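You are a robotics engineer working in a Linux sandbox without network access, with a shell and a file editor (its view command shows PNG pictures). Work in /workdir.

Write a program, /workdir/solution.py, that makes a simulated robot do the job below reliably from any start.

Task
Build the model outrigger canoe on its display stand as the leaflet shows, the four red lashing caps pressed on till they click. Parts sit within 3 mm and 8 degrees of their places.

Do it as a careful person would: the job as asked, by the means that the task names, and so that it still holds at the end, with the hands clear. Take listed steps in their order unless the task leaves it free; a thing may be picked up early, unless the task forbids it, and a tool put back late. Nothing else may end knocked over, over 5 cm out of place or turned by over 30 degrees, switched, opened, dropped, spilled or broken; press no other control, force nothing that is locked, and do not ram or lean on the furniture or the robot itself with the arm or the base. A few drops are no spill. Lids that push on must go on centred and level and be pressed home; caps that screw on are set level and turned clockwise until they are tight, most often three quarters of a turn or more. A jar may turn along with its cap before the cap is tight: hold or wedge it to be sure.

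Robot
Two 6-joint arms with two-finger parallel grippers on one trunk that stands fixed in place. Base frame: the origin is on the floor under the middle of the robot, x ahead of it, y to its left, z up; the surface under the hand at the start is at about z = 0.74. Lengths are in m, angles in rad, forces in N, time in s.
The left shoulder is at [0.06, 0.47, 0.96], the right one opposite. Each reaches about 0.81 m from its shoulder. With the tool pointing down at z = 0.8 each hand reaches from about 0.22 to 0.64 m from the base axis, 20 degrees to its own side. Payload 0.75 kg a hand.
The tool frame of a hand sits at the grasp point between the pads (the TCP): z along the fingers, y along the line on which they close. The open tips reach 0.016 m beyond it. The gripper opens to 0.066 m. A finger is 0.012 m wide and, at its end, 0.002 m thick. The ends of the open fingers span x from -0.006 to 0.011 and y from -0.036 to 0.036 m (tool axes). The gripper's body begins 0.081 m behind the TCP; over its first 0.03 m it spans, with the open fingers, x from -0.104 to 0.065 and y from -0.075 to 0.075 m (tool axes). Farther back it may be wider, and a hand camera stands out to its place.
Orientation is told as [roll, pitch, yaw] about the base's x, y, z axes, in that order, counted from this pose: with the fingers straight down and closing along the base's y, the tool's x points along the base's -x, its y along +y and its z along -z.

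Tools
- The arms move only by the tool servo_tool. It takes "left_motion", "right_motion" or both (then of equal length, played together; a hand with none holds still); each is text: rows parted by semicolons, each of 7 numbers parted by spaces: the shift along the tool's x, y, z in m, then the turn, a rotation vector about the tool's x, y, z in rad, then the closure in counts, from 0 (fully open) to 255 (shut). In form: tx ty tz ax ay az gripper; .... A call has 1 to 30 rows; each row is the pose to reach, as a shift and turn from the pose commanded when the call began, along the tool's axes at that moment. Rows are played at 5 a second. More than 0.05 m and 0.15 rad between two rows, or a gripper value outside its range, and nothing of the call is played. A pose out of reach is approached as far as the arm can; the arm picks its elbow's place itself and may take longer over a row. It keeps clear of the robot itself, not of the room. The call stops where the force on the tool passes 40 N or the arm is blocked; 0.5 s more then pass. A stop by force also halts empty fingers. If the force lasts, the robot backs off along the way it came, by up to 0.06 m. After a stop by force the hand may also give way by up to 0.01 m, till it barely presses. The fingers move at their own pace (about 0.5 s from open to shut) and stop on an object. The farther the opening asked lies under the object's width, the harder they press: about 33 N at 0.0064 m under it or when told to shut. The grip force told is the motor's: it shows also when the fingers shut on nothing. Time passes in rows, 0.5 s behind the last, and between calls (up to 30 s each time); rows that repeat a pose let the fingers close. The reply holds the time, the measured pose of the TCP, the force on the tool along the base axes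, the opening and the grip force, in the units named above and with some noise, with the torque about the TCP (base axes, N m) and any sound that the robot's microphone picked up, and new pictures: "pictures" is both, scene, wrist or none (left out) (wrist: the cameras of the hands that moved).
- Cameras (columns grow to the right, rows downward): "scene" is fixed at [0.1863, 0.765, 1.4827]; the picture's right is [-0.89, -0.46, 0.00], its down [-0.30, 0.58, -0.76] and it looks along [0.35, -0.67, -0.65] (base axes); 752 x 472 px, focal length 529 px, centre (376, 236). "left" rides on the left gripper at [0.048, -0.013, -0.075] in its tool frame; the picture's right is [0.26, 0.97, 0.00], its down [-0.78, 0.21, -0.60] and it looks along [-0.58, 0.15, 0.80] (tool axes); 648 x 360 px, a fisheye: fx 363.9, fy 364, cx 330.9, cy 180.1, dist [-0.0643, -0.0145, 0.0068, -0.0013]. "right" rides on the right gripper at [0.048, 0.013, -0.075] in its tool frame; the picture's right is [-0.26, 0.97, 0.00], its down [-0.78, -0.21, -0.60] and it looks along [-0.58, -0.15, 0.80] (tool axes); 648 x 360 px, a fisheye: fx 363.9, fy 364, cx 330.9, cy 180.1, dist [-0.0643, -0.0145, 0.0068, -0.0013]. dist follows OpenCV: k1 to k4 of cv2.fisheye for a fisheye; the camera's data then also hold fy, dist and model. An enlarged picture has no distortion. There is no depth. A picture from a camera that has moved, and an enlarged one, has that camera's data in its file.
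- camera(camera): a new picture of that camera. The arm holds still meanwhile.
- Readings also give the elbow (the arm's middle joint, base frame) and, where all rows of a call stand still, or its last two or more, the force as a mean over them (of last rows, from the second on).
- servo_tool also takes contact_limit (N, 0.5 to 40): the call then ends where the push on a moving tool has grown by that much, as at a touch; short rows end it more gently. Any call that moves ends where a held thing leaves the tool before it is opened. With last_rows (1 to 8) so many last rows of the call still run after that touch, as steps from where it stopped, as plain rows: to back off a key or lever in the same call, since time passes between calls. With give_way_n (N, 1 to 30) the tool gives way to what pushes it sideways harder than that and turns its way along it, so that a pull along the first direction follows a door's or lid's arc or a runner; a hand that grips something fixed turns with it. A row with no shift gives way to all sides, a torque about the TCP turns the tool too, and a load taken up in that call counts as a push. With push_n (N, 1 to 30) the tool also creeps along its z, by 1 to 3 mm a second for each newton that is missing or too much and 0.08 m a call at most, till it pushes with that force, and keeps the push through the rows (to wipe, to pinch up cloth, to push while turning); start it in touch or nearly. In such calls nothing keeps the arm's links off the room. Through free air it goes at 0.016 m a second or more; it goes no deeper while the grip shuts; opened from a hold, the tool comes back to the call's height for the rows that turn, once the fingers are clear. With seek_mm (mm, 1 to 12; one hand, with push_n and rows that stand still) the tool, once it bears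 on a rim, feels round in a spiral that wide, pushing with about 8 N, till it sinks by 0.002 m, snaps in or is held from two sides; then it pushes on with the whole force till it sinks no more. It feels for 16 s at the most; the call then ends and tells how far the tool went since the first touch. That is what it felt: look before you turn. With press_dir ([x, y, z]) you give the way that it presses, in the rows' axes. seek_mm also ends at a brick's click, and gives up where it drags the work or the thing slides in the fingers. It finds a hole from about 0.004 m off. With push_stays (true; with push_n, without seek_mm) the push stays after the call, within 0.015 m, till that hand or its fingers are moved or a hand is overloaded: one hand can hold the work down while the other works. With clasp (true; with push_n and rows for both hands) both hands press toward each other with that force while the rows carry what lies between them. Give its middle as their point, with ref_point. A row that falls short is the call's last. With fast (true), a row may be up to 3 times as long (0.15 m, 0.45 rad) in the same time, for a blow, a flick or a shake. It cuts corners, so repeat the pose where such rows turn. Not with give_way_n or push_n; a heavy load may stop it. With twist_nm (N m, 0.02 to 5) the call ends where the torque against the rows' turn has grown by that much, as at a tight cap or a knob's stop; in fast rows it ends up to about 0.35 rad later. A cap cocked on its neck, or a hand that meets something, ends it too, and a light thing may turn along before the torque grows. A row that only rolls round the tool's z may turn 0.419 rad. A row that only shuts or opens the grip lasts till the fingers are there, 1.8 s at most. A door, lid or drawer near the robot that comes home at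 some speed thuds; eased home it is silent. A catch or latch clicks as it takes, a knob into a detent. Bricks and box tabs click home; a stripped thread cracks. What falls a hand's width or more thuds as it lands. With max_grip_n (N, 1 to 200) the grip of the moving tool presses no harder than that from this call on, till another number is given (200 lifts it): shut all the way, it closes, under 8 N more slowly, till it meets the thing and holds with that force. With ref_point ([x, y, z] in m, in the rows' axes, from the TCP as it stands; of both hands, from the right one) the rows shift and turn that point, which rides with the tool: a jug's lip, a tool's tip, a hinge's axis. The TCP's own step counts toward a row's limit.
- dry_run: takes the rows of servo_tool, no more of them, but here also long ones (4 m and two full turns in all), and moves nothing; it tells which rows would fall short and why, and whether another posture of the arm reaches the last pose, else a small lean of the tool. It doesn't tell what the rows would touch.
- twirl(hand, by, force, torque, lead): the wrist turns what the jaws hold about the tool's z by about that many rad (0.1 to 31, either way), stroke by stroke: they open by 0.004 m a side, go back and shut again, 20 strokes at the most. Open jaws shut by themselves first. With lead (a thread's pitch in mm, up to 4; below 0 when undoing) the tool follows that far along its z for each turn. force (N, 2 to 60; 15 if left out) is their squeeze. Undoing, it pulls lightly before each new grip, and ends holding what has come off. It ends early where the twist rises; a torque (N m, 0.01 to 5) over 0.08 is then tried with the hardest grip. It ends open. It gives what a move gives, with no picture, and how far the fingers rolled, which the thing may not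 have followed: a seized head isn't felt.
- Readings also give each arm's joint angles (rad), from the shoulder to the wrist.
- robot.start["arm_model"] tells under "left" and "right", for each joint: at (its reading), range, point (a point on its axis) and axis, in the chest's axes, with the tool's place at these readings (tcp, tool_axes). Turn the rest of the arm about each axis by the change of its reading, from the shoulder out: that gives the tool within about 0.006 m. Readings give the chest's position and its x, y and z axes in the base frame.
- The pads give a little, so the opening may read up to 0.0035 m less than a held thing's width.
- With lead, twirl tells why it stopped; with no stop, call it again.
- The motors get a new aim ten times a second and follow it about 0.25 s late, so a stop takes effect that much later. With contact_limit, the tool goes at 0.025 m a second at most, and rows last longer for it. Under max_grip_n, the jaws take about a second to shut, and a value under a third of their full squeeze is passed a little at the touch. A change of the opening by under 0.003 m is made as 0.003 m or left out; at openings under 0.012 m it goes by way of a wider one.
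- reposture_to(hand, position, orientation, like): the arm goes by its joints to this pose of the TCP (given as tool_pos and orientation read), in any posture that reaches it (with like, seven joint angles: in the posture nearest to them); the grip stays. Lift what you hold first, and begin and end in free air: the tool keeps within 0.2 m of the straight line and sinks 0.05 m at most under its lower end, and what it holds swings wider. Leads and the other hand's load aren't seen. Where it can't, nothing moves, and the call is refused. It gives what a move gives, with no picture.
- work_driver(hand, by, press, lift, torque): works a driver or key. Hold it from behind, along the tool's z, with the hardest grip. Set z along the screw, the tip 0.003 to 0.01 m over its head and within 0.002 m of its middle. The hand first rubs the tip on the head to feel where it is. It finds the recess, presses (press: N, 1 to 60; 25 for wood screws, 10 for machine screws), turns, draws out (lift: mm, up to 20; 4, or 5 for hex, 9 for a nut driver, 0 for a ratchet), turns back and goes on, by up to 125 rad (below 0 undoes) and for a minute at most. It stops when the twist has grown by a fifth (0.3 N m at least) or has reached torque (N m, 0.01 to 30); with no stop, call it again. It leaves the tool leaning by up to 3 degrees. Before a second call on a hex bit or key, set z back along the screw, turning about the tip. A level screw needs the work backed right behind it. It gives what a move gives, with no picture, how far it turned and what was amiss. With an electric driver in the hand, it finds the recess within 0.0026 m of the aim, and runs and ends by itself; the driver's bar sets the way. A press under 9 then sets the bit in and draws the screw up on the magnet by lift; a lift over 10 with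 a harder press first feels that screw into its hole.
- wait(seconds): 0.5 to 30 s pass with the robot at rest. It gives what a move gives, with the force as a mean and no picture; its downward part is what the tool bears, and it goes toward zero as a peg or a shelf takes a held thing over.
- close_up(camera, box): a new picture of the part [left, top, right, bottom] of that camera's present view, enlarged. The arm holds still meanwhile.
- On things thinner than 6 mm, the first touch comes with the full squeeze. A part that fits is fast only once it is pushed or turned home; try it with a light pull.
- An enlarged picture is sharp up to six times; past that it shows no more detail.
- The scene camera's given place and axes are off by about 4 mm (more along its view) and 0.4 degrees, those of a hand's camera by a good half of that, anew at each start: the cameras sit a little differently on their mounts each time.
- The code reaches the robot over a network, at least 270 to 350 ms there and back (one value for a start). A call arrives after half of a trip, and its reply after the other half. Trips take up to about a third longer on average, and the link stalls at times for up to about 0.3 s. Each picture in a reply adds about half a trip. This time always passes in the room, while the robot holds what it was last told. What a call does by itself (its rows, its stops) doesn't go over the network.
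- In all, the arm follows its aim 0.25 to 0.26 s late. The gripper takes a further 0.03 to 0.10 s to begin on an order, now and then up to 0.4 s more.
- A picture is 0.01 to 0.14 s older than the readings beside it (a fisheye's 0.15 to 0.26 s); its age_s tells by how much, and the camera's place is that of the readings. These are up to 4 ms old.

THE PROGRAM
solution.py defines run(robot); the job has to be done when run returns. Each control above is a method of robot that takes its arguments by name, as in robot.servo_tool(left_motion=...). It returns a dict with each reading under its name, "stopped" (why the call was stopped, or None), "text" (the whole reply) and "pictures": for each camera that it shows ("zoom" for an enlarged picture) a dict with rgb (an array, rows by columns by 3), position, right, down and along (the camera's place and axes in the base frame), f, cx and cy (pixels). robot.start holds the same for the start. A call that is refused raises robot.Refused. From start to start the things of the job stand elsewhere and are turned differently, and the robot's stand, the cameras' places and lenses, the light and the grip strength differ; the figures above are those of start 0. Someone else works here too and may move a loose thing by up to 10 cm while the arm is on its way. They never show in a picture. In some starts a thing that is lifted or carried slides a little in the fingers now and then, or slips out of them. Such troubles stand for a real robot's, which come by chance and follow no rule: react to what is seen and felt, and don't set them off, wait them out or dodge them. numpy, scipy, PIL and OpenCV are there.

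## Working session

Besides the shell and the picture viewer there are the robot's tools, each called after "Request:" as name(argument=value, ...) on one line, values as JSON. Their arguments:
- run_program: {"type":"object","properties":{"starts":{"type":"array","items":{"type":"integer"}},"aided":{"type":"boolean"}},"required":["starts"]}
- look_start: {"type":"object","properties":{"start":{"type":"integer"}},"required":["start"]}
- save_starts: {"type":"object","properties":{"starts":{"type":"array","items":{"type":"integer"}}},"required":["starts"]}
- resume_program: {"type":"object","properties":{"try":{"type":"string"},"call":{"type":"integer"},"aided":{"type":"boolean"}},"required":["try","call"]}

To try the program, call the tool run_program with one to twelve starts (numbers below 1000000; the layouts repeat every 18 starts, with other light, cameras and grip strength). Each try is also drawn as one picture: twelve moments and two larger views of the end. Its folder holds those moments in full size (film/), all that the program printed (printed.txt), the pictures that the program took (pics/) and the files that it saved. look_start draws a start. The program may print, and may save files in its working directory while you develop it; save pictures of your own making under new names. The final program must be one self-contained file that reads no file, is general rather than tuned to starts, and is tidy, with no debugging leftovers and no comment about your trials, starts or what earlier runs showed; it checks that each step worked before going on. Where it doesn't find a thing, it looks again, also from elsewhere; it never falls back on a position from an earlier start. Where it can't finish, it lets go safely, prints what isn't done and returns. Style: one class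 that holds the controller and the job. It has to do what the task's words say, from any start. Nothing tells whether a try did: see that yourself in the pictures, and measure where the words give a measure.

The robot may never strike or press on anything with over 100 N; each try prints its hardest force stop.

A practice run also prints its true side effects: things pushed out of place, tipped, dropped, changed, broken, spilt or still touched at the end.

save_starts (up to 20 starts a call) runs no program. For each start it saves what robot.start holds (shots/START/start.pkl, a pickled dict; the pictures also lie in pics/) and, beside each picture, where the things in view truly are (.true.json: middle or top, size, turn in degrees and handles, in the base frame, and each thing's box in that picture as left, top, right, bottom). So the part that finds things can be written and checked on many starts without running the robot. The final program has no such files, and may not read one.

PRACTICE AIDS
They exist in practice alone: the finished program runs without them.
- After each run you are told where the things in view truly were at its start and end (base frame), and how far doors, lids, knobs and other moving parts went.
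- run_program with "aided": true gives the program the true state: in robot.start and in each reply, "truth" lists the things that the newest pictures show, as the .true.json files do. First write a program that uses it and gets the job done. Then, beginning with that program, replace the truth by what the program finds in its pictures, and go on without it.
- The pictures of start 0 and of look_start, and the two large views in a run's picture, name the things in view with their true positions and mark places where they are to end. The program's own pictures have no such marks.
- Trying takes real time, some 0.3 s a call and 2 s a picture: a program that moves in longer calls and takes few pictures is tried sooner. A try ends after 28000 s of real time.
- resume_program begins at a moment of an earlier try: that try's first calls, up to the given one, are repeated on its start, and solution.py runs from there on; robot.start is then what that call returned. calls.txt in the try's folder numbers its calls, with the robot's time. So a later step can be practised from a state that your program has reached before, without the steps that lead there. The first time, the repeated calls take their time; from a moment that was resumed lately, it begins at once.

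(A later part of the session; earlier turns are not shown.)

Request:
run_program(starts=[66,61,62,67,68,56,57,70])

```text
start 66: the program ran to its end; ended at 2007 s after 1111 calls; force stops 0; side effects: none; picture: runs/046_start66/film.png
truly, at the start (base frame, m): canoe display stand middle [0.535, -0.03, 0.758], turned -102.0 degrees; canoe hull middle [0.32, -0.044, 0.769], turned -90.0 degrees; outrigger float middle [0.388, -0.036, 0.769], turned -89.0 degrees; outrigger boom middle [0.527, -0.302, 0.749], turned 89.0 degrees; outrigger boom middle [0.573, -0.34, 0.749], turned -89.0 degrees; canoe seat middle [0.51, -0.219, 0.751], turned -86.0 degrees; canoe seat middle [0.292, -0.31, 0.751], turned -20.0 degrees; canoe seat middle [0.426, -0.239, 0.751], turned -114.0 degrees; bamboo platform middle [0.512, -0.439, 0.756], turned -9.0 degrees; tiki figure middle [0.268, 0.018, 0.764], turned 5.0 degrees; little drum middle [0.37, 0.198, 0.755], turned -98.0 degrees; carved prow middle [0.295, 0.324, 0.746], turned -134.0 degrees; tall stern post middle [0.46, 0.362, 0.791], turned -90.0 degrees; paddle middle [0.385, 0.35, 0.799], turned -90.0 degrees; paddle middle [0.385, 0.27, 0.799], turned -90.0 degrees; large beige sail middle [0.56, 0.343, 0.873], turned -90.0 degrees
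truly, at the end (base frame, m): canoe display stand middle [0.39, -0.019, 0.758], turned -93.0 degrees; canoe hull middle [0.443, -0.021, 0.791], turned -93.0 degrees; outrigger float middle [0.328, -0.015, 0.791], turned -93.0 degrees; outrigger boom middle [0.39, 0.067, 0.811], turned -93.0 degrees; outrigger boom middle [0.381, -0.103, 0.811], turned 87.0 degrees; canoe seat middle [0.441, -0.068, 0.799], turned -93.0 degrees; canoe seat middle [0.443, -0.022, 0.799], turned -93.0 degrees; canoe seat middle [0.446, 0.025, 0.799], turned 87.0 degrees; bamboo platform middle [0.386, -0.018, 0.821], turned -93.0 degrees; tiki figure middle [0.388, 0.019, 0.845], turned -94.0 degrees; little drum middle [0.384, -0.054, 0.836], turned 156.0 degrees; carved prow middle [0.454, 0.184, 0.809], turned -93.0 degrees; tall stern post middle [0.433, -0.212, 0.833], turned -93.0 degrees; paddle middle [0.391, 0.109, 0.809], turned -94.0 degrees; paddle middle [0.378, -0.147, 0.809], turned -93.0 degrees; large beige sail middle [0.447, 0.059, 0.915], turned -93.0 degrees
The canoe is built.
not done [] cpu 190 real 2434 ['268380']

start 61: the program ran to its end; ended at 1978 s after 1148 calls; force stops 1, the hardest at 40 N; side effects: none; picture: runs/046_start61/film.png
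truly, at the start (base frame, m): canoe display stand middle [0.536, 0.015, 0.758], turned -94.0 degrees; canoe hull middle [0.318, 0.0, 0.769], turned -90.0 degrees; outrigger float middle [0.384, 0.029, 0.769], turned -89.0 degrees; outrigger boom middle [0.597, -0.255, 0.749], turned -70.0 degrees; outrigger boom middle [0.593, -0.348, 0.749], turned 112.0 degrees; canoe seat middle [0.372, -0.286, 0.751], turned -140.0 degrees; canoe seat middle [0.399, -0.192, 0.751], turned 139.0 degrees; canoe seat middle [0.363, -0.363, 0.751], turned -172.0 degrees; bamboo platform middle [0.492, -0.456, 0.749], turned -175.0 degrees; tiki figure middle [0.504, 0.455, 0.764], turned -160.0 degrees; little drum middle [0.322, 0.366, 0.755], turned -172.0 degrees; carved prow middle [0.259, 0.121, 0.746], turned 95.0 degrees; tall stern post middle [0.46, 0.412, 0.791], turned -90.0 degrees; paddle middle [0.385, 0.4, 0.799], turned -90.0 degrees; paddle middle [0.385, 0.32, 0.799], turned -90.0 degrees; large beige sail middle [0.56, 0.393, 0.873], turned -90.0 degrees
truly, at the end (base frame, m): canoe display stand middle [0.402, 0.0, 0.758], turned -88.0 degrees; canoe hull middle [0.455, 0.002, 0.791], turned -88.0 degrees; outrigger float middle [0.34, -0.002, 0.791], turned -88.0 degrees; outrigger boom middle [0.395, 0.085, 0.811], turned 92.0 degrees; outrigger boom middle [0.4, -0.085, 0.811], turned 92.0 degrees; canoe seat middle [0.455, 0.002, 0.799], turned 91.0 degrees; canoe seat middle [0.456, -0.044, 0.799], turned 92.0 degrees; canoe seat middle [0.454, 0.048, 0.799], turned 92.0 degrees; bamboo platform middle [0.397, 0.0, 0.821], turned 92.0 degrees; tiki figure middle [0.397, 0.037, 0.845], turned -87.0 degrees; little drum middle [0.398, -0.036, 0.836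], turned 51.0 degrees; carved prow middle [0.449, 0.208, 0.809], turned -88.0 degrees; tall stern post middle [0.461, -0.189, 0.833], turned -88.0 degrees; paddle middle [0.392, 0.131, 0.809], turned -89.0 degrees; paddle middle [0.401, -0.128, 0.809], turned 92.0 degrees; large beige sail middle [0.453, 0.082, 0.915], turned -88.0 degrees
The canoe is built.
not done [] cpu 175 real 2425 ['315532']

start 62: the program ran to its end; ended at 2074 s after 1240 calls; force stops 0; side effects: none; picture: runs/046_start62/film.png
truly, at the start (base frame, m): canoe display stand middle [0.568, 0.0, 0.758], turned -90.0 degrees; canoe hull middle [0.356, 0.025, 0.769], turned -90.0 degrees; outrigger float middle [0.43, 0.036, 0.769], turned -83.0 degrees; outrigger boom middle [0.602, -0.275, 0.749], turned -5.0 degrees; outrigger boom middle [0.662, -0.245, 0.749], turned -16.0 degrees; canoe seat middle [0.499, -0.295, 0.751], turned -34.0 degrees; canoe seat middle [0.433, -0.291, 0.751], turned -6.0 degrees; canoe seat middle [0.53, -0.211, 0.751], turned 155.0 degrees; bamboo platform middle [0.574, -0.472, 0.751], turned 67.0 degrees; tiki figure middle [0.411, 0.247, 0.764], turned 98.0 degrees; little drum middle [0.645, 0.224, 0.755], turned 86.0 degrees; carved prow middle [0.555, 0.184, 0.746], turned -5.0 degrees; tall stern post middle [0.51, 0.412, 0.791], turned -90.0 degrees; paddle middle [0.435, 0.4, 0.799], turned -90.0 degrees; paddle middle [0.435, 0.32, 0.799], turned -90.0 degrees; large beige sail middle [0.61, 0.393, 0.873], turned -90.0 degrees
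truly, at the end (base frame, m): canoe display stand middle [0.399, -0.015, 0.758], turned -88.0 degrees; canoe hull middle [0.454, -0.013, 0.791], turned -88.0 degrees; outrigger float middle [0.338, -0.017, 0.791], turned -88.0 degrees; outrigger boom middle [0.4, -0.1, 0.811], turned -88.0 degrees; outrigger boom middle [0.393, 0.07, 0.811], turned -88.0 degrees; canoe seat middle [0.455, -0.012, 0.799], turned -88.0 degrees; canoe seat middle [0.453, 0.033, 0.799], turned -88.0 degrees; canoe seat middle [0.457, -0.058, 0.799], turned -88.0 degrees; bamboo platform middle [0.397, -0.015, 0.821], turned -88.0 degrees; tiki figure middle [0.396, 0.021, 0.845], turned -94.0 degrees; little drum middle [0.398, -0.051, 0.836], turned 45.0 degrees; carved prow middle [0.446, 0.193, 0.809], turned -88.0 degrees; tall stern post middle [0.463, -0.205, 0.833], turned -88.0 degrees; paddle middle [0.392, 0.111, 0.809], turned -87.0 degrees; paddle middle [0.397, -0.143, 0.809], turned 93.0 degrees; large beige sail middle [0.451, 0.067, 0.915], turned -88.0 degrees
The canoe is built.
not done [] cpu 183 real 2588 ['268840']

start 67: the program ran to its end; ended at 4947 s after 2897 calls; force stops 4, the hardest at 40 N; side effects: none; picture: runs/046_start67/film.png
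truly, at the start (base frame, m): canoe display stand middle [0.646, 0.104, 0.758], turned 177.0 degrees; canoe hull middle [0.321, 0.063, 0.769], turned -90.0 degrees; outrigger float middle [0.41, 0.065, 0.769], turned -78.0 degrees; outrigger boom middle [0.405, -0.198, 0.749], turned -96.0 degrees; outrigger boom middle [0.54, -0.099, 0.749], turned -28.0 degrees; canoe seat middle [0.542, -0.202, 0.751], turned -73.0 degrees; canoe seat middle [0.348, -0.292, 0.751], turned 18.0 degrees; canoe seat middle [0.633, -0.417, 0.751], turned -95.0 degrees; bamboo platform middle [0.538, -0.277, 0.749], turned -9.0 degrees; tiki figure middle [0.501, 0.231, 0.764], turned 87.0 degrees; little drum middle [0.266, 0.076, 0.755], turned -19.0 degrees; carved prow middle [0.323, 0.529, 0.746], turned -163.0 degrees; tall stern post middle [0.46, 0.462, 0.791], turned -90.0 degrees; paddle middle [0.385, 0.45, 0.799], turned -90.0 degrees; paddle middle [0.385, 0.37, 0.799], turned -90.0 degrees; large beige sail middle [0.56, 0.443, 0.873], turned -90.0 degrees
truly, at the end (base frame, m): canoe display stand middle [0.381, 0.031, 0.758], turned -96.0 degrees; canoe hull middle [0.435, 0.025, 0.791], turned -96.0 degrees; outrigger float middle [0.267, 0.067, 0.75], turned 84.0 degrees; outrigger boom middle [0.369, -0.054, 0.811], turned -95.0 degrees; outrigger boom middle [0.387, 0.107, 0.811], turned -87.0 degrees; canoe seat middle [0.436, 0.025, 0.799], turned -96.0 degrees; canoe seat middle [0.431, -0.02, 0.799], turned -96.0 degrees; canoe seat middle [0.441, 0.071, 0.799], turned -96.0 degrees; bamboo platform middle [0.398, 0.037, 0.827], turned -97.0 degrees; tiki figure middle [0.298, 0.361, 0.764], turned 144.0 degrees; little drum middle [0.266, 0.076,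 0.755], turned -19.0 degrees; carved prow middle [0.457, 0.23, 0.809], turned -96.0 degrees; tall stern post middle [0.416, -0.166, 0.833], turned -96.0 degrees; paddle middle [0.389, 0.161, 0.809], turned 84.0 degrees; paddle middle [0.363, -0.096, 0.809], turned 84.0 degrees; large beige sail middle [0.444, 0.105, 0.915], turned -96.0 degrees
the boom does not sit right
the boom is fast in its joints
the stand is not where it was
the stand is not where it was
no way to take the platform
FAILED RuntimeError('the float has come off with other parts on it')
Not done: float, boom, boom, cap, cap, platform, tiki, drum, click of a cap, click of a cap
not done [1, 6, 7, 10, 11, 12, 13, 14] cpu 599 real 6347 ['298312']

start 68: the program ran to its end; ended at 1982 s after 1211 calls; force stops 0; side effects: none; picture: runs/046_start68/film.png
truly, at the start (base frame, m): canoe display stand middle [0.532, 0.07, 0.758], turned -88.0 degrees; canoe hull middle [0.322, 0.091, 0.769], turned -88.0 degrees; outrigger float middle [0.4, 0.071, 0.769], turned -92.0 degrees; outrigger boom middle [0.602, -0.209, 0.749], turned 73.0 degrees; outrigger boom middle [0.377, -0.219, 0.749], turned -143.0 degrees; canoe seat middle [0.353, -0.438, 0.751], turned 21.0 degrees; canoe seat middle [0.379, -0.329, 0.751], turned -1.0 degrees; canoe seat middle [0.605, -0.462, 0.751], turned -143.0 degrees; bamboo platform middle [0.557, -0.34, 0.756], turned 13.0 degrees; tiki figure middle [0.674, 0.333, 0.764], turned -99.0 degrees; little drum middle [0.41, 0.261, 0.755], turned -27.0 degrees; carved prow middle [0.532, 0.574, 0.746], turned -29.0 degrees; tall stern post middle [0.46, 0.462, 0.791], turned -90.0 degrees; paddle middle [0.385, 0.45, 0.799], turned -90.0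 degrees; paddle middle [0.385, 0.37, 0.799], turned -90.0 degrees; large beige sail middle [0.56, 0.443, 0.873], turned -90.0 degrees
truly, at the end (base frame, m): canoe display stand middle [0.385, 0.031, 0.758], turned -88.0 degrees; canoe hull middle [0.44, 0.033, 0.791], turned -87.0 degrees; outrigger float middle [0.323, 0.028, 0.791], turned -87.0 degrees; outrigger boom middle [0.377, 0.115, 0.811], turned -87.0 degrees; outrigger boom middle [0.386, -0.055, 0.811], turned 93.0 degrees; canoe seat middle [0.437, 0.079, 0.799], turned -87.0 degrees; canoe seat middle [0.44, 0.033, 0.799], turned -87.0 degrees; canoe seat middle [0.442, -0.013, 0.799], turned -87.0 degrees; bamboo platform middle [0.382, 0.03, 0.821], turned 93.0 degrees; tiki figure middle [0.381, 0.066, 0.845], turned -86.0 degrees; little drum middle [0.385, -0.006, 0.836], turned -42.0 degrees; carved prow middle [0.428, 0.239, 0.809], turned -87.0 degrees; tall stern post middle [0.45, -0.157, 0.833], turned -87.0 degrees; paddle middle [0.373, 0.156, 0.809], turned -87.0 degrees; paddle middle [0.385, -0.098, 0.809], turned -87.0 degrees; large beige sail middle [0.435, 0.114, 0.915], turned -87.0 degrees
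The canoe is built.
not done [] cpu 196 real 2596 ['268232']

start 56: the program ran to its end; ended at 2112 s after 1239 calls; force stops 0; side effects: none; picture: runs/046_start56/film.png
truly, at the start (base frame, m): canoe display stand middle [0.567, 0.05, 0.758], turned -90.0 degrees; canoe hull middle [0.359, 0.063, 0.769], turned 91.0 degrees; outrigger float middle [0.431, 0.082, 0.769], turned -90.0 degrees; outrigger boom middle [0.575, -0.213, 0.749], turned -83.0 degrees; outrigger boom middle [0.559, -0.259, 0.749], turned -94.0 degrees; canoe seat middle [0.693, -0.2, 0.751], turned -146.0 degrees; canoe seat middle [0.385, -0.295, 0.751], turned 6.0 degrees; canoe seat middle [0.577, -0.156, 0.751], turned 123.0 degrees; bamboo platform middle [0.519, -0.486, 0.749], turned 25.0 degrees; tiki figure middle [0.596, 0.23, 0.764], turned -164.0 degrees; little drum middle [0.684, 0.31, 0.755], turned -43.0 degrees; carved prow middle [0.336, 0.328, 0.746], turned -85.0 degrees; tall stern post middle [0.51, 0.462, 0.791], turned -90.0 degrees; paddle middle [0.435, 0.45, 0.799], turned -90.0 degrees; paddle middle [0.435, 0.37, 0.799], turned -90.0 degrees; large beige sail middle [0.61, 0.443, 0.873], turned -90.0 degrees
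truly, at the end (base frame, m): canoe display stand middle [0.389, 0.044, 0.758], turned -91.0 degrees; canoe hull middle [0.443, 0.043, 0.791], turned -91.0 degrees; outrigger float middle [0.327, 0.045, 0.791], turned -91.0 degrees; outrigger boom middle [0.386, 0.129, 0.811], turned 89.0 degrees; outrigger boom middle [0.384, -0.04, 0.811], turned -91.0 degrees; canoe seat middle [0.443, 0.089, 0.799], turned -91.0 degrees; canoe seat middle [0.442, -0.003, 0.799], turned -91.0 degrees; canoe seat middle [0.442, 0.043, 0.799], turned -91.0 degrees; bamboo platform middle [0.385, 0.045, 0.821], turned -91.0 degrees; tiki figure middle [0.386, 0.081, 0.845], turned -88.0 degrees; little drum middle [0.384, 0.01, 0.836], turned -105.0 degrees; carved prow middle [0.445, 0.249, 0.809], turned -91.0 degrees; tall stern post middle [0.44, -0.148, 0.833], turned -91.0 degrees; paddle middle [0.386, 0.171, 0.809], turned -93.0 degrees; paddle middle [0.383, -0.082, 0.809], turned 89.0 degrees; large beige sail middle [0.443, 0.123, 0.915], turned -91.0 degrees
The canoe is built.
not done [] cpu 187 real 2626 ['270340']

start 57: the program ran to its end; ended at 2304 s after 1302 calls; force stops 0; side effects: none; picture: runs/046_start57/film.png
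truly, at the start (base frame, m): canoe display stand middle [0.577, 0.109, 0.758], turned -98.0 degrees; canoe hull middle [0.368, 0.1, 0.769], turned -90.0 degrees; outrigger float middle [0.432, 0.1, 0.769], turned -86.0 degrees; outrigger boom middle [0.534, -0.158, 0.749], turned -98.0 degrees; outrigger boom middle [0.657, -0.235, 0.749], turned -84.0 degrees; canoe seat middle [0.38, -0.253, 0.751], turned -76.0 degrees; canoe seat middle [0.395, -0.439, 0.751], turned 6.0 degrees; canoe seat middle [0.682, -0.152, 0.751], turned 67.0 degrees; bamboo platform middle [0.614, -0.37, 0.753], turned 33.0 degrees; tiki figure middle [0.38, 0.562, 0.764], turned -90.0 degrees; little drum middle [0.305, 0.268, 0.755], turned 92.0 degrees; carved prow middle [0.551, 0.402, 0.746], turned -114.0 degrees; tall stern post middle [0.51, 0.512, 0.791], turned -90.0 degrees; paddle middle [0.435, 0.5, 0.799], turned -90.0 degrees; paddle middle [0.435, 0.42, 0.799], turned -90.0 degrees; large beige sail middle [0.61, 0.493, 0.873], turned -90.0 degrees
truly, at the end (base frame, m): canoe display stand middle [0.386, 0.03, 0.758], turned -86.0 degrees; canoe hull middle [0.439, 0.034, 0.792], turned -87.0 degrees; outrigger float middle [0.324, 0.029, 0.797], turned -87.0 degrees; outrigger boom middle [0.386, -0.053, 0.814], turned -87.0 degrees; outrigger boom middle [0.378, 0.117, 0.814], turned 93.0 degrees; canoe seat middle [0.441, -0.012, 0.8], turned 93.0 degrees; canoe seat middle [0.439, 0.034, 0.8], turned -87.0 degrees; canoe seat middle [0.437, 0.08, 0.8], turned -87.0 degrees; bamboo platform middle [0.382, 0.032, 0.824], turned 93.0 degrees; tiki figure middle [0.381, 0.068, 0.848], turned -85.0 degrees; little drum middle [0.384, -0.004, 0.839], turned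 -100.0 degrees; carved prow middle [0.43, 0.24, 0.81], turned -87.0 degrees; tall stern post middle [0.449, -0.158, 0.834], turned -88.0 degrees; paddle middle [0.371, 0.161, 0.809], turned 94.0 degrees; paddle middle [0.389, -0.098, 0.809], turned -86.0 degrees; large beige sail middle [0.436, 0.114, 0.915], turned -88.0 degrees
The canoe is built.
not done [] cpu 216 real 2909 ['298344']

start 70: the program ran to its end; ended at 1822 s after 1062 calls; force stops 0; side effects: none; picture: runs/046_start70/film.png
truly, at the start (base frame, m): canoe display stand middle [0.514, -0.078, 0.758], turned -92.0 degrees; canoe hull middle [0.294, -0.11, 0.769], turned -91.0 degrees; outrigger float middle [0.36, -0.031, 0.769], turned -88.0 degrees; outrigger boom middle [0.427, -0.369, 0.749], turned 90.0 degrees; outrigger boom middle [0.523, -0.596, 0.749], turned 102.0 degrees; canoe seat middle [0.35, -0.469, 0.751], turned -93.0 degrees; canoe seat middle [0.565, -0.326, 0.751], turned -77.0 degrees; canoe seat middle [0.361, -0.26, 0.751], turned -18.0 degrees; bamboo platform middle [0.562, -0.502, 0.756], turned 1.0 degrees; tiki figure middle [0.302, 0.176, 0.764], turned 142.0 degrees; little drum middle [0.498, 0.346, 0.755], turned 58.0 degrees; carved prow middle [0.671, -0.157, 0.746], turned 87.0 degrees; tall stern post middle [0.46, 0.312, 0.791], turned -90.0 degrees; paddle middle [0.385, 0.3, 0.799], turned -90.0 degrees; paddle middle [0.385, 0.22, 0.799], turned -90.0 degrees; large beige sail middle [0.56, 0.293, 0.873], turned -90.0 degrees
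truly, at the end (base frame, m): canoe display stand middle [0.392, -0.026, 0.758], turned -88.0 degrees; canoe hull middle [0.446, -0.024, 0.791], turned 92.0 degrees; outrigger float middle [0.331, -0.027, 0.791], turned -88.0 degrees; outrigger boom middle [0.386, 0.06, 0.811], turned -89.0 degrees; outrigger boom middle [0.391, -0.11, 0.811], turned -88.0 degrees; canoe seat middle [0.445, 0.022, 0.799], turned -88.0 degrees; canoe seat middle [0.447, -0.024, 0.799], turned -88.0 degrees; bamboo platform middle [0.388, -0.025, 0.821], turned -89.0 degrees; tiki figure middle [0.387, 0.011, 0.845], turned -88.0 degrees; little drum middle [0.389, -0.061, 0.836], turned 164.0 degrees; carved prow middle [0.441, 0.182, 0.809], turned -88.0 degrees; tall stern post middle [0.451, -0.216, 0.833], turned -88.0 degrees; paddle middle [0.39, -0.153, 0.809], turned -88.0 degrees; paddle middle [0.383, 0.1, 0.809], turned -87.0 degrees; large beige sail middle [0.444, 0.056, 0.915], turned -88.0 degrees; small red sail middle [0.451, -0.186, 0.886], turned -88.0 degrees
The canoe is built.
not done [] cpu 170 real 2297 ['303792']
```

```bash
cd /workdir
grep -n "SETBACK\|!!\|-----\|drawn" runs/046_start67/log.txt | cut -c1-170 | head -70
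```

```text
72:[84 143s] ----- 1 float
86:[114 196s] ----- 2 hull
109:   !! 163 servo_tool {'stopped in row 6 (left hand)': 'the force on the tool passed its limit at 40 N (the readings are from after the stop); the commanded pose is no
110:[163 311s] SETBACK Setback('the left hand was stopped: stopped in row 6 (left hand): the force on the tool passed its limit at 40 N (the readings are from after the s
119:   !! 182 servo_tool {'stopped in row 6 (left hand)': 'the force on the tool passed its limit at 40 N (the readings are from after the stop); the commanded pose is no
120:[182 349s] SETBACK Setback('the left hand was stopped: stopped in row 6 (left hand): the force on the tool passed its limit at 40 N (the readings are from after the s
129:   !! 199 servo_tool {'stopped in row 5 (left hand)': 'the force on the tool passed its limit at 40 N (the readings are from after the stop); the commanded pose is no
130:[199 384s] SETBACK Setback('the left hand was stopped: stopped in row 5 (left hand): the force on the tool passed its limit at 40 N (the readings are from after the s
139:   !! 215 servo_tool {'stopped in row 4 (left hand)': 'the force on the tool passed its limit at 40 N (the readings are from after the stop); the commanded pose is no
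140:[215 421s] SETBACK Setback('the left hand was stopped: stopped in row 4 (left hand): the force on the tool passed its limit at 40 N (the readings are from after the s
149:[240 482s] SETBACK Setback('the stand is not where it was dragged')
158:[254 508s] SETBACK Setback('the fingers did not close on the stand')
190:[321 625s] ----- 3 seat
204:[354 676s] ----- 4 seat
217:[382 724s] ----- 5 seat
237:[419 793s] ----- 6 boom
283:[550 1007s] SETBACK Setback('the boom does not sit right')
290:[563 1032s]   drawn 6 0.0
292:[566 1035s]   drawn 12 -0.6
294:[569 1038s]   drawn 18 0.7
316:[627 1108s] SETBACK Setback('the boom does not sit right')
323:[641 1134s]   drawn 6 -0.2
325:[644 1136s]   drawn 12 0.0
327:[647 1139s]   drawn 18 -0.5
351:[702 1224s] SETBACK Setback('the boom does not sit right')
358:[717 1251s]   drawn 6 0.0
360:[720 1254s]   drawn 12 0.0
362:[723 1257s]   drawn 18 0.0
384:[779 1349s] SETBACK Setback('the boom does not sit right')
391:[794 1377s]   drawn 6 0.0
393:[797 1380s]   drawn 12 2.5
395:[800 1383s]   drawn 18 1.0
417:[855 1454s] SETBACK Setback('the boom does not sit right')
424:[869 1481s]   drawn 6 0.0
426:[872 1484s]   drawn 12 0.0
428:[875 1487s]   drawn 18 0.0
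450:[929 1582s] SETBACK Setback('the boom does not sit right')
457:[942 1602s]   drawn 6 -0.0
459:[945 1604s]   drawn 12 0.3
461:[948 1607s]   drawn 18 0.1
487:[1008 1703s] SETBACK Setback('the boom does not sit right')
494:[1022 1729s]   drawn 6 -0.0
496:[1025 1732s]   drawn 12 -0.0
498:[1028 1734s]   drawn 18 1.2
520:[1084 1834s] SETBACK Setback('the boom does not sit right')
521:[1084 1834s] ----- 7 boom
525:[1087 1847s] SETBACK Setback('the boom is not where it was')
579:[1227 2067s] SETBACK Setback('the boom did not go in')
644:[1373 2260s]   drawn 6 -0.0
645:[1374 2262s] SETBACK Setback('the boom did not go in')
675:[1446 2382s]   drawn 6 7.8
676:[1449 2388s] SETBACK Setback('the boom is fast in its joints')
685:[1467 2412s]   drawn 6 -1.7
708:[1525 2495s]   drawn 6 -0.0
735:[1585 2598s] SETBACK Setback('the boom does not sit right')
742:[1599 2629s]   drawn 6 -0.0
744:[1602 2632s]   drawn 12 6.7
745:[1605 2639s] SETBACK Setback('the boom is fast in its joints')
752:[1618 2658s]   drawn 6 -0.0
754:[1621 2660s]   drawn 12 5.2
755:[1624 2667s] SETBACK Setback('the boom is fast in its joints')
762:[1638 2689s]   drawn 6 -0.0
764:[1641 2692s]   drawn 12 10.0
765:[1644 2698s] SETBACK Setback('the boom is fast in its joints')
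766:[1644 2698s] ----- 8 cap
778:[1674 2748s] ----- 9 cap
797:   !! 1725 servo_tool {'heard': 'snap'}
809:   !! 1736 servo_tool {'heard': 'snap'}
812:[1743 2864s] ----- 10 cap
819:[1759 2894s] SETBACK Setback('the stand is not where it was')
```

```bash
cd /workdir; grep -n "SETBACK\|!!\|-----\|drawn\|review" runs/046_start57/log.txt | cut -c1-170; echo; grep -n "SETBACK\|drawn\|review" runs/046_start70/log.txt | cut -c1-170
```

```text
89:[123 233s] ----- 1 float
105:[161 286s] ----- 2 hull
143:[252 461s] ----- 3 seat
156:[278 504s] ----- 4 seat
171:[315 559s] ----- 5 seat
194:[370 667s] ----- 6 boom
220:[430 752s] ----- 7 boom
241:[480 846s] ----- 8 cap
253:[510 898s] ----- 9 cap
273:   !! 565 servo_tool {'heard': 'snap'}
279:   !! 570 servo_tool {'heard': 'snap'}
282:[577 1015s] ----- 10 cap
295:[608 1063s] ----- 11 cap
311:   !! 660 servo_tool {'heard': 'snap'}
316:   !! 664 servo_tool {'heard': 'snap'}
319:[671 1173s] ----- 12 platform
336:[705 1232s] ----- 13 tiki
353:[741 1312s] SETBACK Setback('the tiki does not sit right')
360:[756 1340s]   drawn 6 -0.7
362:[759 1342s]   drawn 12 -0.9
374:[788 1393s] ----- 14 drum
389:[828 1468s] ----- 15 prow
439:[955 1721s] ----- 16 stern
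463:[1008 1809s] ----- 17 paddle
480:[1047 1875s] ----- 18 paddle
496:[1084 1938s] ----- 19 large_sail
520:[1143 2030s] SETBACK Setback('the large_sail does not sit right')
523:[1149 2037s] ----- 20 small_sail
532:[1170 2084s] SETBACK Setback('the fingers did not close on the small_sail')
536:[1175 2100s] SETBACK Setback("the small_sail can't be made out in the hand")
577:[1277 2276s] review float 0.73 [-0.9  0.   1.4 -0.1  0.4 -0.6]
578:[1278 2276s] review hull 0.75 [-0.9 -1.9  0.2 -1.1  0.3 -0.7]
579:[1279 2276s] review seat 0.64 [ 0.7  2.  -1.2  1.5  0.2  0.4]
580:[1280 2276s] review seat 0.76 [ 1.6  0.3 -1.   1.4 -2.   0.8]
581:[1281 2276s] review seat 0.61 [ 0.6  0.3 -1.1  1.5  0.6  0.8]
582:[1282 2276s] review boom 0.66 [ 0.6  2.  -0.2  0.   0.8 -0.3]
583:[1283 2276s] review boom 0.69 [-1.2  1.4  0.6  0.2  0.5 -0.5]
584:[1284 2276s] review cap 0.74 [ 0.4  2.  -1.2  1.4 -0.8  0.4]
585:[1285 2276s] review cap 0.77 [ 0.2  0.1 -0.7  0.6 -0.4 -0.4]
586:[1286 2276s] review cap 0.81 [ 0.5  0.4 -1.   0.1 -1.1 -0.3]
587:[1287 2276s] review cap 0.81 [-0.6  0.2 -1.2  0.2 -0.8 -0.3]
588:[1288 2276s] review platform 0.83 [-0.5 -1.3  0.6  0.2  0.   0. ]
589:[1289 2276s] review tiki 0.7 [ 0.5 -0.3  0.5 -0.7 -0.4  0.1]
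590:[1290 2276s] review drum 0.79 [-0.5 -0.2  0.1 -0.5  0.3  0.1]
591:[1291 2276s] review prow 0.76 [-0.2  0.4  0.4  1.3 -3.5 -0.1]
592:[1292 2276s] review stern nan [2.1 3.1 0.5 0.5 3.4 0.3]
593:[1293 2276s] review paddle nan [ 1.3  0.2 -1.5 -0.   0.1  0. ]
594:[1294 2276s] review paddle 0.71 [ 0.4  0.2 -0.6  1.7 -3.9 -0.2]
595:[1295 2276s] review large_sail 0.79 [-0.1 -0.4 -0.3  0.7  3.   0.7]
596:[1296 2276s] review small_sail 0.83 [-0.3  1.  -1.  -0.4  3.   0.7]
597:[1300 2298s] review stern 0.75 [ 1.9  0.3  1.2 -0.   3.3  0.3]
598:[1301 2298s] review paddle 0.7 [ 1.4  0.  -1.2 -0.1 -0.1  0.2]

485:[1038 1794s] review float 0.79 [-0.8 -0.3 -0.  -0.   0.1  0.1]
486:[1039 1794s] review hull 0.76 [-0.2 -0.2 -0.8 -0.3  0.2 -0. ]
487:[1040 1794s] review seat 0.79 [ 0.8 -0.1  0.3  0.3 -1.3  0. ]
488:[1041 1794s] review seat 0.73 [ 0.5  0.1 -0.1  1.  -0.5 -0.2]
489:[1042 1794s] review seat 0.74 [ 0.3 -0.1  0.2  0.3  0.1  0. ]
490:[1043 1794s] review boom 0.63 [ 0.4  0.1  0.8  0.1 -0.5  0.1]
491:[1044 1794s] review boom 0.76 [ 0.2  0.1  0.6  0.1 -0.9 -0. ]
492:[1045 1794s] review cap 0.79 [-0.2 -0.8  0.2  0.6 -0.2  0.2]
493:[1046 1794s] review cap 0.82 [-0.1 -0.7 -0.4  0.2  0.1  0.7]
494:[1047 1794s] review cap 0.82 [-0.2 -0.5 -0.2  0.  -0.8 -0.4]
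495:[1048 1794s] review cap 0.8 [ 0.2 -0.5 -0.6  0.3 -0.7 -0.8]
496:[1049 1794s] review platform 0.83 [-0.3 -0.7  0.5 -0.  -0.  -0.3]
497:[1050 1794s] review tiki 0.71 [ 0.6  0.1 -0.1  0.3  0.   1.3]
498:[1051 1794s] review drum 0.79 [ 0.3 -0.1  0.1  0.2  0.4 -0.9]
499:[1052 1794s] review prow nan [-1.6  0.4 -1.4 -0.9 -1.4  0.4]
500:[1053 1794s] review stern 0.76 [ 1.7 -0.9  1.1  0.   3.7 -0.3]
501:[1054 1794s] review paddle 0.7 [ 0.2 -0.2 -1.2 -0.  -0.7  0.2]
502:[1055 1794s] review paddle 0.65 [-0.8  0.  -0.9  0.9  3.5  1.6]
503:[1056 1794s] review large_sail 0.79 [-0.9  0.1 -1.7  0.8  3.1  0.8]
504:[1057 1794s] review small_sail 0.82 [-0.5 -0.  -0.5  0.6  3.2  0.4]
505:[1061 1816s] review prow 0.79 [-1.5  1.2 -0.9 -0.5 -1.7  0.5]
```

View /workdir/runs/046_start57/film.png

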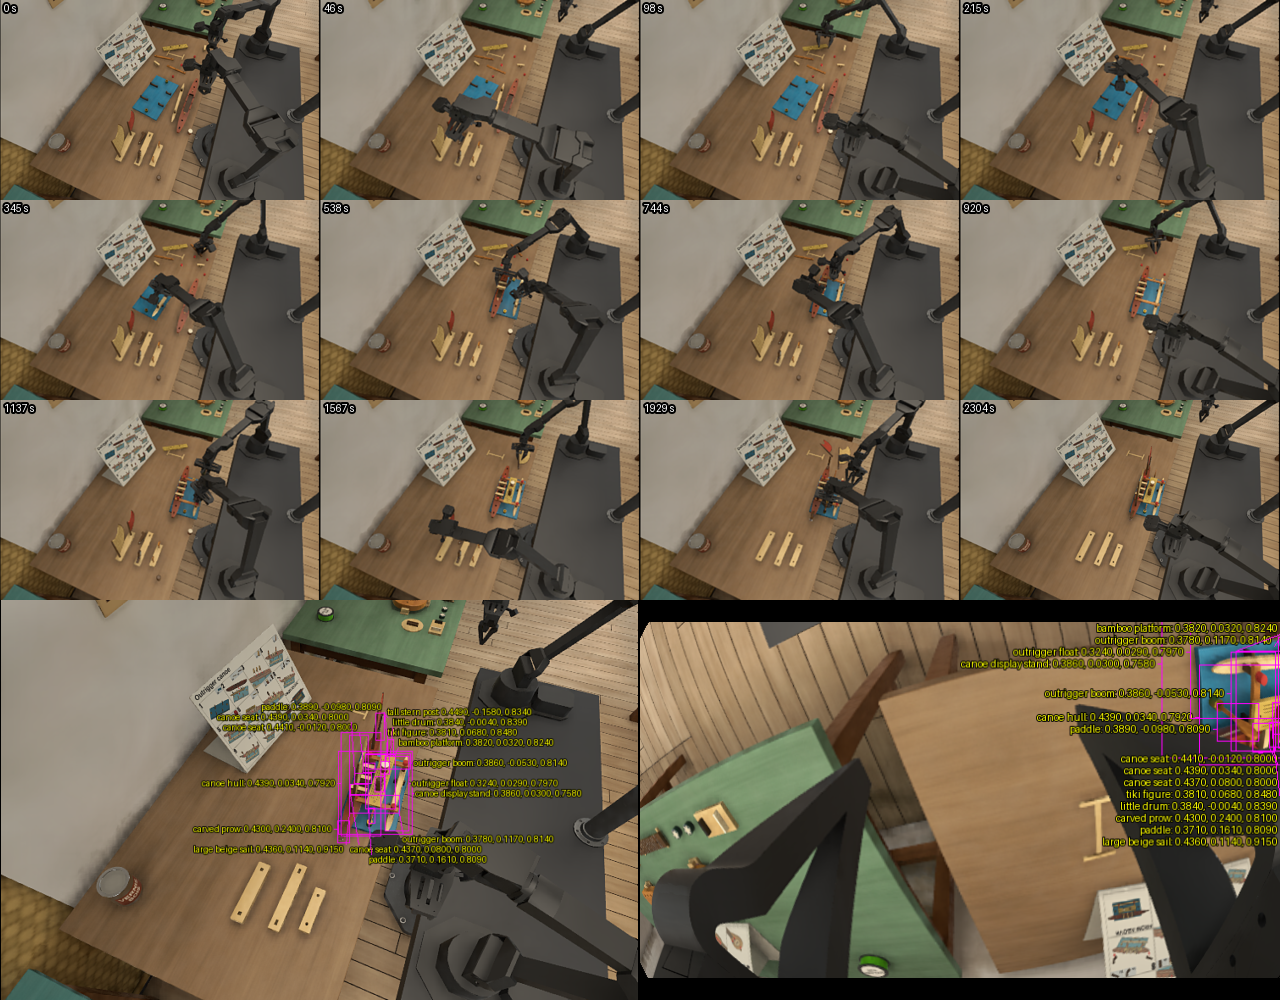

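```bash
cd /workdir; sed -n 89,105p runs/046_start57/log.txt | cut -c1-170; echo ...; sed -n 194,352p runs/046_start57/log.txt | cut -c1-150 | grep -v "sighted\|plan\|grip "
```

```text
[123 233s] ----- 1 float
[123 233s] plan 1.11 left [0. 0. 9.] [ 0.208  0.    -0.978] None
[125 239s]   sighted float [0.788]
[127 241s]   sighted float [0.813 0.849 0.746]
[132 248s] grip float left 19.6 20.6
[137 258s]   REGAIN float [0.73 0.67] [0.75 0.67] [-0.1  0.2 -0.1 -8.1  9.7  1. ]
[139 258s]   insp [0.76 0.68] [0.73 0.69] rel [-2.4 -2.  27.5 -0.8  0.   0.1]
[143 263s]   insp [0.76 0.63] [0.75 0.69] rel [ 0.3 -0.9 15.6 -0.3 -0.   0.3]
[150 274s]   trimmed 6 [ 0.7 -0.2  0.  -0.3 -0.3 -0. ] 11.7
[151 275s]   down 8.5 [-1.9 -2.3  4.5 -1.   0.7  0. ] 5.0
[152 276s]   down 4.5 [-0.4  0.3  5.1  0.   0.   0.3] 5.1
[153 277s]   down 0.5 [ 0.3  0.5  4.3  0.1 -0.2  0.1] 4.5
[154 280s]   wiggle 1 [-0.2 -0.4  2.6  0.1 -0.1 -0. ] 2.6
[155 282s]   down -1.4 [ 0.3  0.2 -0.6 -0.  -0.1 -0.2] -0.5
[157 282s]   insp [0.76 0.58] [0.76 0.73] rel [ 0.6 -0.2 -0.3 -0.1  0.1  0. ]
[161 286s]   insp [0.73 0.63] [0.75 0.69] rel [ 0.6 -0.2 -0.3 -0.   0.1  0. ]
[161 286s] ----- 2 hull
...
[370 667s] ----- 6 boom
[385 698s]   REGAIN boom [0.77 0.71] [0.77 0.72] [ -0.    1.    0.6   4.1   2.4 -11.6]
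[387 698s]   insp [0.75 0.77 0.76] [0.69 0.81 0.77] rel [ 3.  -2.6 38.2 -1.3 -0.4 -0.6]
[391 704s]   insp [0.78 0.78 0.73] [0.71 0.81 0.8 ] rel [ 1.4  0.5 24.9 -0.1 -0.2  0.2]
[392 707s]   trimmed 1 [ 0.2 -0.7  0.  -0.1 -0.4  0.1] 4.0
[393 708s]   down 15.9 [ 0.5 -0.2 18.3 -0.4  0.   0.1] 18.7
[394 711s]   wiggle 1 [ 0.2  0.4 17.2 -0.1 -0.   0.1] 17.3
[396 711s]   insp [0.77 0.82 0.77] [0.77 0.8  0.77] rel [ 0.1 -0.1 18.8  0.3  0.2 -0.1]
[401 716s]   REGAIN boom [0.77 0.75] [0.77 0.75] [-0.5  0.7 -0.   1.3  2.3  1. ]
[403 716s]   insp [0.8  0.77 0.76] [0.76 0.82 0.78] rel [-0.7  1.  37.5 -0.3  0.  -0.3]
[406 721s]   insp [0.79 0.79 0.77] [0.71 0.8  0.77] rel [-0.8  1.2 37.3 -0.4 -0.1 -0.4]
[410 724s]   insp [0.79 0.81 0.76] [0.7  0.8  0.78] rel [ 0.1 -0.5 22.6 -0.1  0.1  0.1]
[417 735s]   trimmed 6 [ 0.1 -0.   0.   0.4 -0.5 -0.1] 9.8
[418 736s]   down 15.9 [ 0.8 -1.  13.7 -0.7 -0.6 -0.1] 14.5
[419 738s]   down 11.9 [-0.   0.1 15.   0.2  0.3 -0. ] 15.3
[420 741s]   wiggle 1 [-0.3  0.1 14.9  0.2  0.3  0. ] 15.2
[421 744s]   wiggle 1.8 [-0.5 -0.2 13.1  0.1  0.1 -0.1] 13.2
[422 745s]   down 9.2 [ 0.2 -0.5  8.4  0.1 -0.   0.2] 8.5
[423 746s]   down 5.2 [ 0.1  0.4  4.9 -0.3  0.1  0.1] 5.2
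[424 747s]   down 1.2 [ 0.3  1.  -0.1 -0.  -0.1 -0.1] -0.1
[426 747s]   insp [0.74 0.8  0.57] [0.69 0.8  0.55] rel [0.2 0.5 0.4 0.4 0.3 0.3]
[430 752s]   insp [0.77 0.8  0.76] [0.71 0.8  0.78] rel [-0.   0.5  0.7  0.1  2.1 -0.6]
[430 752s] ----- 7 boom
[444 786s]   REGAIN boom [0.77 0.8 ] [0.77 0.79] [-0.9  0.2 -0.7 -8.2  8.3 -4.1]
[461 825s]   REGAIN boom [0.75 0.75] [0.76 0.74] [  1.    0.1  -0.1 -14.8  -2.4   4.7]
[463 825s]   insp [0.77 0.82 0.51] [0.72 0.76 0.74] rel [-2.  -2.8 38.1 -0.   0.8  0.4]
[467 831s]   insp [0.76 0.81 0.66] [0.74 0.79 0.72] rel [ 0.6 -0.3 22.1 -0.  -0.2  0.1]
[468 833s]   trimmed 1 [-0.5  0.4  0.  -0.2 -0.  -0. ] 3.7
[469 834s]   down 15.9 [-0.5 -0.7 15.6 -0.2  0.5  0.1] 15.9
[470 836s]   down 11.9 [-0.8 -0.1 11.2 -0.   0.1 -0. ] 11.2
[471 837s]   down 7.9 [ 1.   0.7  8.7 -0.1 -0.1  0. ] 8.8
[472 838s]   down 3.9 [ 0.1 -0.2  3.3 -0.3  0.1  0.1] 3.6
[473 840s]   down -0.1 [ 0.   0.2  1.1 -0.1  0.2 -0.1] 1.2
[474 841s]   down -2.5 [ 0.4  0.6  0.9  0.1  0.1 -0.1] 0.9
[476 841s]   insp [0.75 0.81 0.61] [0.74 0.77 0.79] rel [ 0.2  0.1  0.6  0.1 -0.2  0. ]
[480 846s]   insp [0.8  0.81 0.63] [0.74 0.78 0.77] rel [ 0.4  0.2  0.7 -0.3  0.5  0.1]
[480 846s] ----- 8 cap
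[493 878s]   insp [0.73 0.77] [0.68 0.8 ] rel [ 1.6 -0.9 20.7 -0.2  0.1 -0.6]
[497 881s]   insp [0.8  0.78] [0.63 0.81] rel [ 0.3 -2.1  9.7  0.  -0.1  0.3]
[502 890s]   trimmed 4 [-0.2 -0.9  0.  -0.3  0.   0. ] 3.5
[503 891s]   down 5.2 [ 0.5 -0.5  5.1 -0.   0.2  0. ] 5.1
[504 892s]   down 1.2 [-1.   1.  -0.6 -0.   0.   0.1] -0.6
[506 892s]   insp [0.79 0.8 ] [0.61 0.83] rel [-0.4  0.4 -0.3  0.1 -0.2 -0.2]
[510 898s]   insp [0.84 0.8 ] [0.69 0.83] rel [-0.1 -0.1  0.   0.5 -0.6 -0.5]
[510 898s] ----- 9 cap
[524 932s]   insp [0.77 0.79] [0.84 0.8 ] rel [ 2.4 -0.2 20.2 -0.1 -0.2 -0. ]
[528 936s]   insp [0.8  0.81] [0.84 0.77] rel [ 1.7 -0.3  7.9 -0.3 -0.4  0.2]
[531 941s]   trimmed 2 [ 0.3 -0.4  0.  -0.2  0.1  0.5] 9.7
[532 942s]   down 5.2 [ 0.8 -0.7  0.3 -0.3 -0.4 -0.8] 0.3
[534 942s]   insp [0.78 0.85] [0.82 0.78] rel [ 0.4  0.2  0.3 -0.3 -0.5 -0.9]
[538 948s]   insp [0.8  0.85] [0.84 0.79] rel [ 0.3  0.1  0.   0.3  0.  -1.2]
[550 976s]   trimmed 1 [-0.8 -0.5  0.  -0.  -0.1 -0. ] 1.8
[555 983s]   trimmed 4 [ 0.   0.6  0.  -0.2 -0.2  0. ] 3.9
[558 987s]   press right 4.8 [-0.9 -1.3  0.7] [-11.2, -12.3, 4.8]
[559 988s]   press left 6 [ 0.5 -0.2 -0.1] [11.6, -10.2, 16.5]
[560 990s]   press left 9 [-0.4  0.5 -0.4] [12.4, -10.4, 17.6]
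[561 991s]   press left 12 [-0.3  0.3 -0.2] [-7.1, 6.8, 14.7]
[562 993s]   press right 7.5 [-0.6 -1.3  0.5] [-1.4, -2.5, 11.9]
[563 994s]   press left 15 [-0.1  0.1 -0.3] [-4.0, 4.5, 18.9]
[564 996s]   press left 18 [-0.4  0.2 -0.4] [1.2, -1.5, 21.6]
   !! 565 servo_tool {'heard': 'snap'}
[565 997s]   press left 21 [-0.2  0.5 -1. ] [-6.7, 7.2, 22.1]
[566 999s]   press left 7 [-0.1  0.2 -1. ] [-11.5, 11.1, 11.1]
[567 1000s]   press left 4.8 [ 0.   0.2 -1. ] [-10.2, 9.2, 11.4]
[568 1002s]   press right 6 [-0.5 -0.9  0.5] [-6.8, -8.2, 11.4]
[569 1003s]   press right 9 [-0.3 -0.5  0.7] [8.4, 5.6, 16.8]
   !! 570 servo_tool {'heard': 'snap'}
[570 1004s]   press right 12 [-0.2 -1.1 -0.3] [3.5, 3.7, 15.8]
[571 1006s]   press right 7 [-0.2 -1.1 -0.3] [-6.1, -6.5, 8.7]
[577 1015s] ----- 10 cap
[589 1040s]   insp [0.74 0.71] [0.82 0.75] rel [ 1.8 -1.2 26.8 -0.  -0.3 -0.5]
[593 1044s]   insp [0.74 0.72] [0.82 0.75] rel [-2.3  1.2 14.3  0.3  0.4  0.2]
[599 1054s]   trimmed 6 [ 0.  -0.1  0.   0.6 -0.   0.2] 5.6
[600 1055s]   down 5.2 [ 0.6 -0.3  4.1 -0.4 -1.  -0.3] 4.1
[601 1056s]   down 1.2 [-0.3  0.4  3.3 -0.  -0.  -0.2] 3.3
[602 1058s]   down -2.5 [ 0.   0.4 -0.3  0.1  0.1  0.1] -0.3
[604 1058s]   insp [0.78 0.72] [0.79 0.71] rel [ 0.3  0.3  0.2  0.1 -0.2  0.4]
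[608 1063s]   insp [0.84 0.72] [0.82 0.77] rel [-0.4  0.2  0.5  0.  -0.7 -0.2]
[608 1063s] ----- 11 cap
[621 1094s]   insp [0.8  0.76] [0.86 0.75] rel [-0.9 -2.7 26.3 -0.9 -0.9  0. ]
[625 1098s]   insp [0.8  0.76] [0.85 0.72] rel [ 0.9 -1.8  9.8 -0.  -0.4 -0. ]
[630 1107s]   trimmed 4 [-0.2  0.   0.  -0.2 -0.   0.2] 10.8
[631 1108s]   down 5.2 [ 1.  -0.4  6.7 -0.1  0.  -0.2] 6.7
[632 1109s]   down 1.2 [-0.8  0.4  0.7  0.1  0.4 -0.1] 0.7
[634 1109s]   insp [0.74 0.76] [0.85 0.73] rel [-0.4  0.4  0.4  0.1  0.3 -0.2]
[638 1115s]   insp [0.82 0.76] [0.83 0.74] rel [-0.2  0.3  0.5 -0.1  0.  -0.4]
[650 1142s]   trimmed 1 [-0.2 -0.2  0.  -0.   0.  -0. ] 3.5
[655 1150s]   trimmed 5 [-0.3 -0.7  0.   0.2  0.2 -0. ] 5.1
[658 1153s]   press right 4.8 [0.5 0.3 0.9] [-2.1, -3.4, 9.8]
[659 1155s]   press left 6 [-0.3  0.2  0.5] [-2.5, 3.7, 6.9]
   !! 660 servo_tool {'heard': 'snap'}
[660 1156s]   press left 9 [-0.1  0.4 -0.6] [-2.2, 4.0, 9.3]
[661 1158s]   press left 7 [-0.3  0.5 -0.5] [-4.2, 6.3, 7.0]
[662 1159s]   press left 4.8 [-0.4  0.4 -0.5] [-4.4, 5.8, 6.6]
[663 1161s]   press right 6 [0.2 0.5 1.1] [1.9, 3.8, 13.9]
   !! 664 servo_tool {'heard': 'snap'}
[664 1162s]   press right 9 [-0.1  0.1  0.1] [3.4, 5.9, 10.9]
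[665 1164s]   press right 7 [-0.1  0.1  0.1] [-0.6, -1.7, 12.0]
[671 1173s] ----- 12 platform
[684 1202s]   REGAIN platform [0.82 0.75] [0.83 0.75] [-1.8  0.2  0.  -4.5  1.5 -2.2]
[686 1202s]   insp [0.84 0.72 0.78] [0.78 0.75 0.79] rel [-1.6  1.7 24.7 -0.5 -0.2  0.1]
[690 1208s]   insp [0.84 0.78 0.77] [0.78 0.76 0.81] rel [ 1.1  1.1 13.4 -0.1 -0.2 -0.2]
[693 1214s]   trimmed 3 [-0.7  0.5  0.  -0.1 -0.2 -0.3] 2.2
[694 1215s]   down 5.7 [ 1.8 -1.   2.7 -0.7 -0.4  0.1] 3.2
[695 1216s]   down 1.7 [ 1.3 -0.4  0.1 -0.1 -0.1  0.1] 0.3
[697 1216s]   insp [0.84 0.67 0.81] [0.76 0.76 0.78] rel [ 0.1 -0.3  1.9  0.   0.3 -0. ]
[698 1218s]   down -1.1 [ 0.6 -1.1  1.2  0.1  0.4 -0.1] 1.8
[699 1222s]   wiggle 1 [-0.3 -0.2  1.2  0.2  0.1 -0. ] 1.4
[700 1225s]   wiggle 1.8 [ 0.5 -0.   1.   0.1  0.2  0.2] 1.2
[701 1228s]   wiggle 2.6 [-0.7 -0.   1.   0.2  0.  -0.1] 1.1
[705 1232s]   insp [0.83 0.73 0.75] [0.78 0.78 0.73] rel [-0.1 -0.4  0.3 -0.1 -0.1 -0.1]
[705 1232s] ----- 13 tiki
[708 1244s]   face left [ 0.016 -1.    -0.   ] 19 93 9
[710 1249s]   face left [ 0.989  0.146 -0.   ] 83 90 29
[721 1275s]   insp [0.74 0.86] [0.57 0.78] rel [ 1.2  1.9 28.2  0.3 -0.2 -1.1]
[725 1279s]   insp [0.75 0.87] [0.6  0.76] rel [-0.3 -0.2 12.7 -0.2  0.3 -0.1]
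[726 1282s]   trimmed 1 [-0.1  0.4  0.  -0.3 -0.3  0.1] 2.4
[727 1283s]   down 6.5 [-1.7 -1.3  6.1 -0.5  0.6 -0.1] 6.1
[728 1284s]   down 2.5 [0.2 0.5 3.3 0.1 0.  0.4] 3.3
[729 1285s]   down -1.5 [ 0.5 -0.5  0.3 -0.2 -0.   0. ] 0.3
[731 1285s]   insp [0.74 0.87] [0.66 0.79] rel [ 0.7 -0.4  0.3 -0.3 -0.1 -0.3]
[735 1290s]   insp [0.76 0.87] [0.65 0.8 ] rel [ 1.2 -0.4  0.4  0.1 -0.4 -0.3]
[738 1300s]   face left [-0.181 -0.984 -0.   ] 18 348 8
[741 1312s]   face right [-0.087  0.996 -0.   ] 24 348 -12
```

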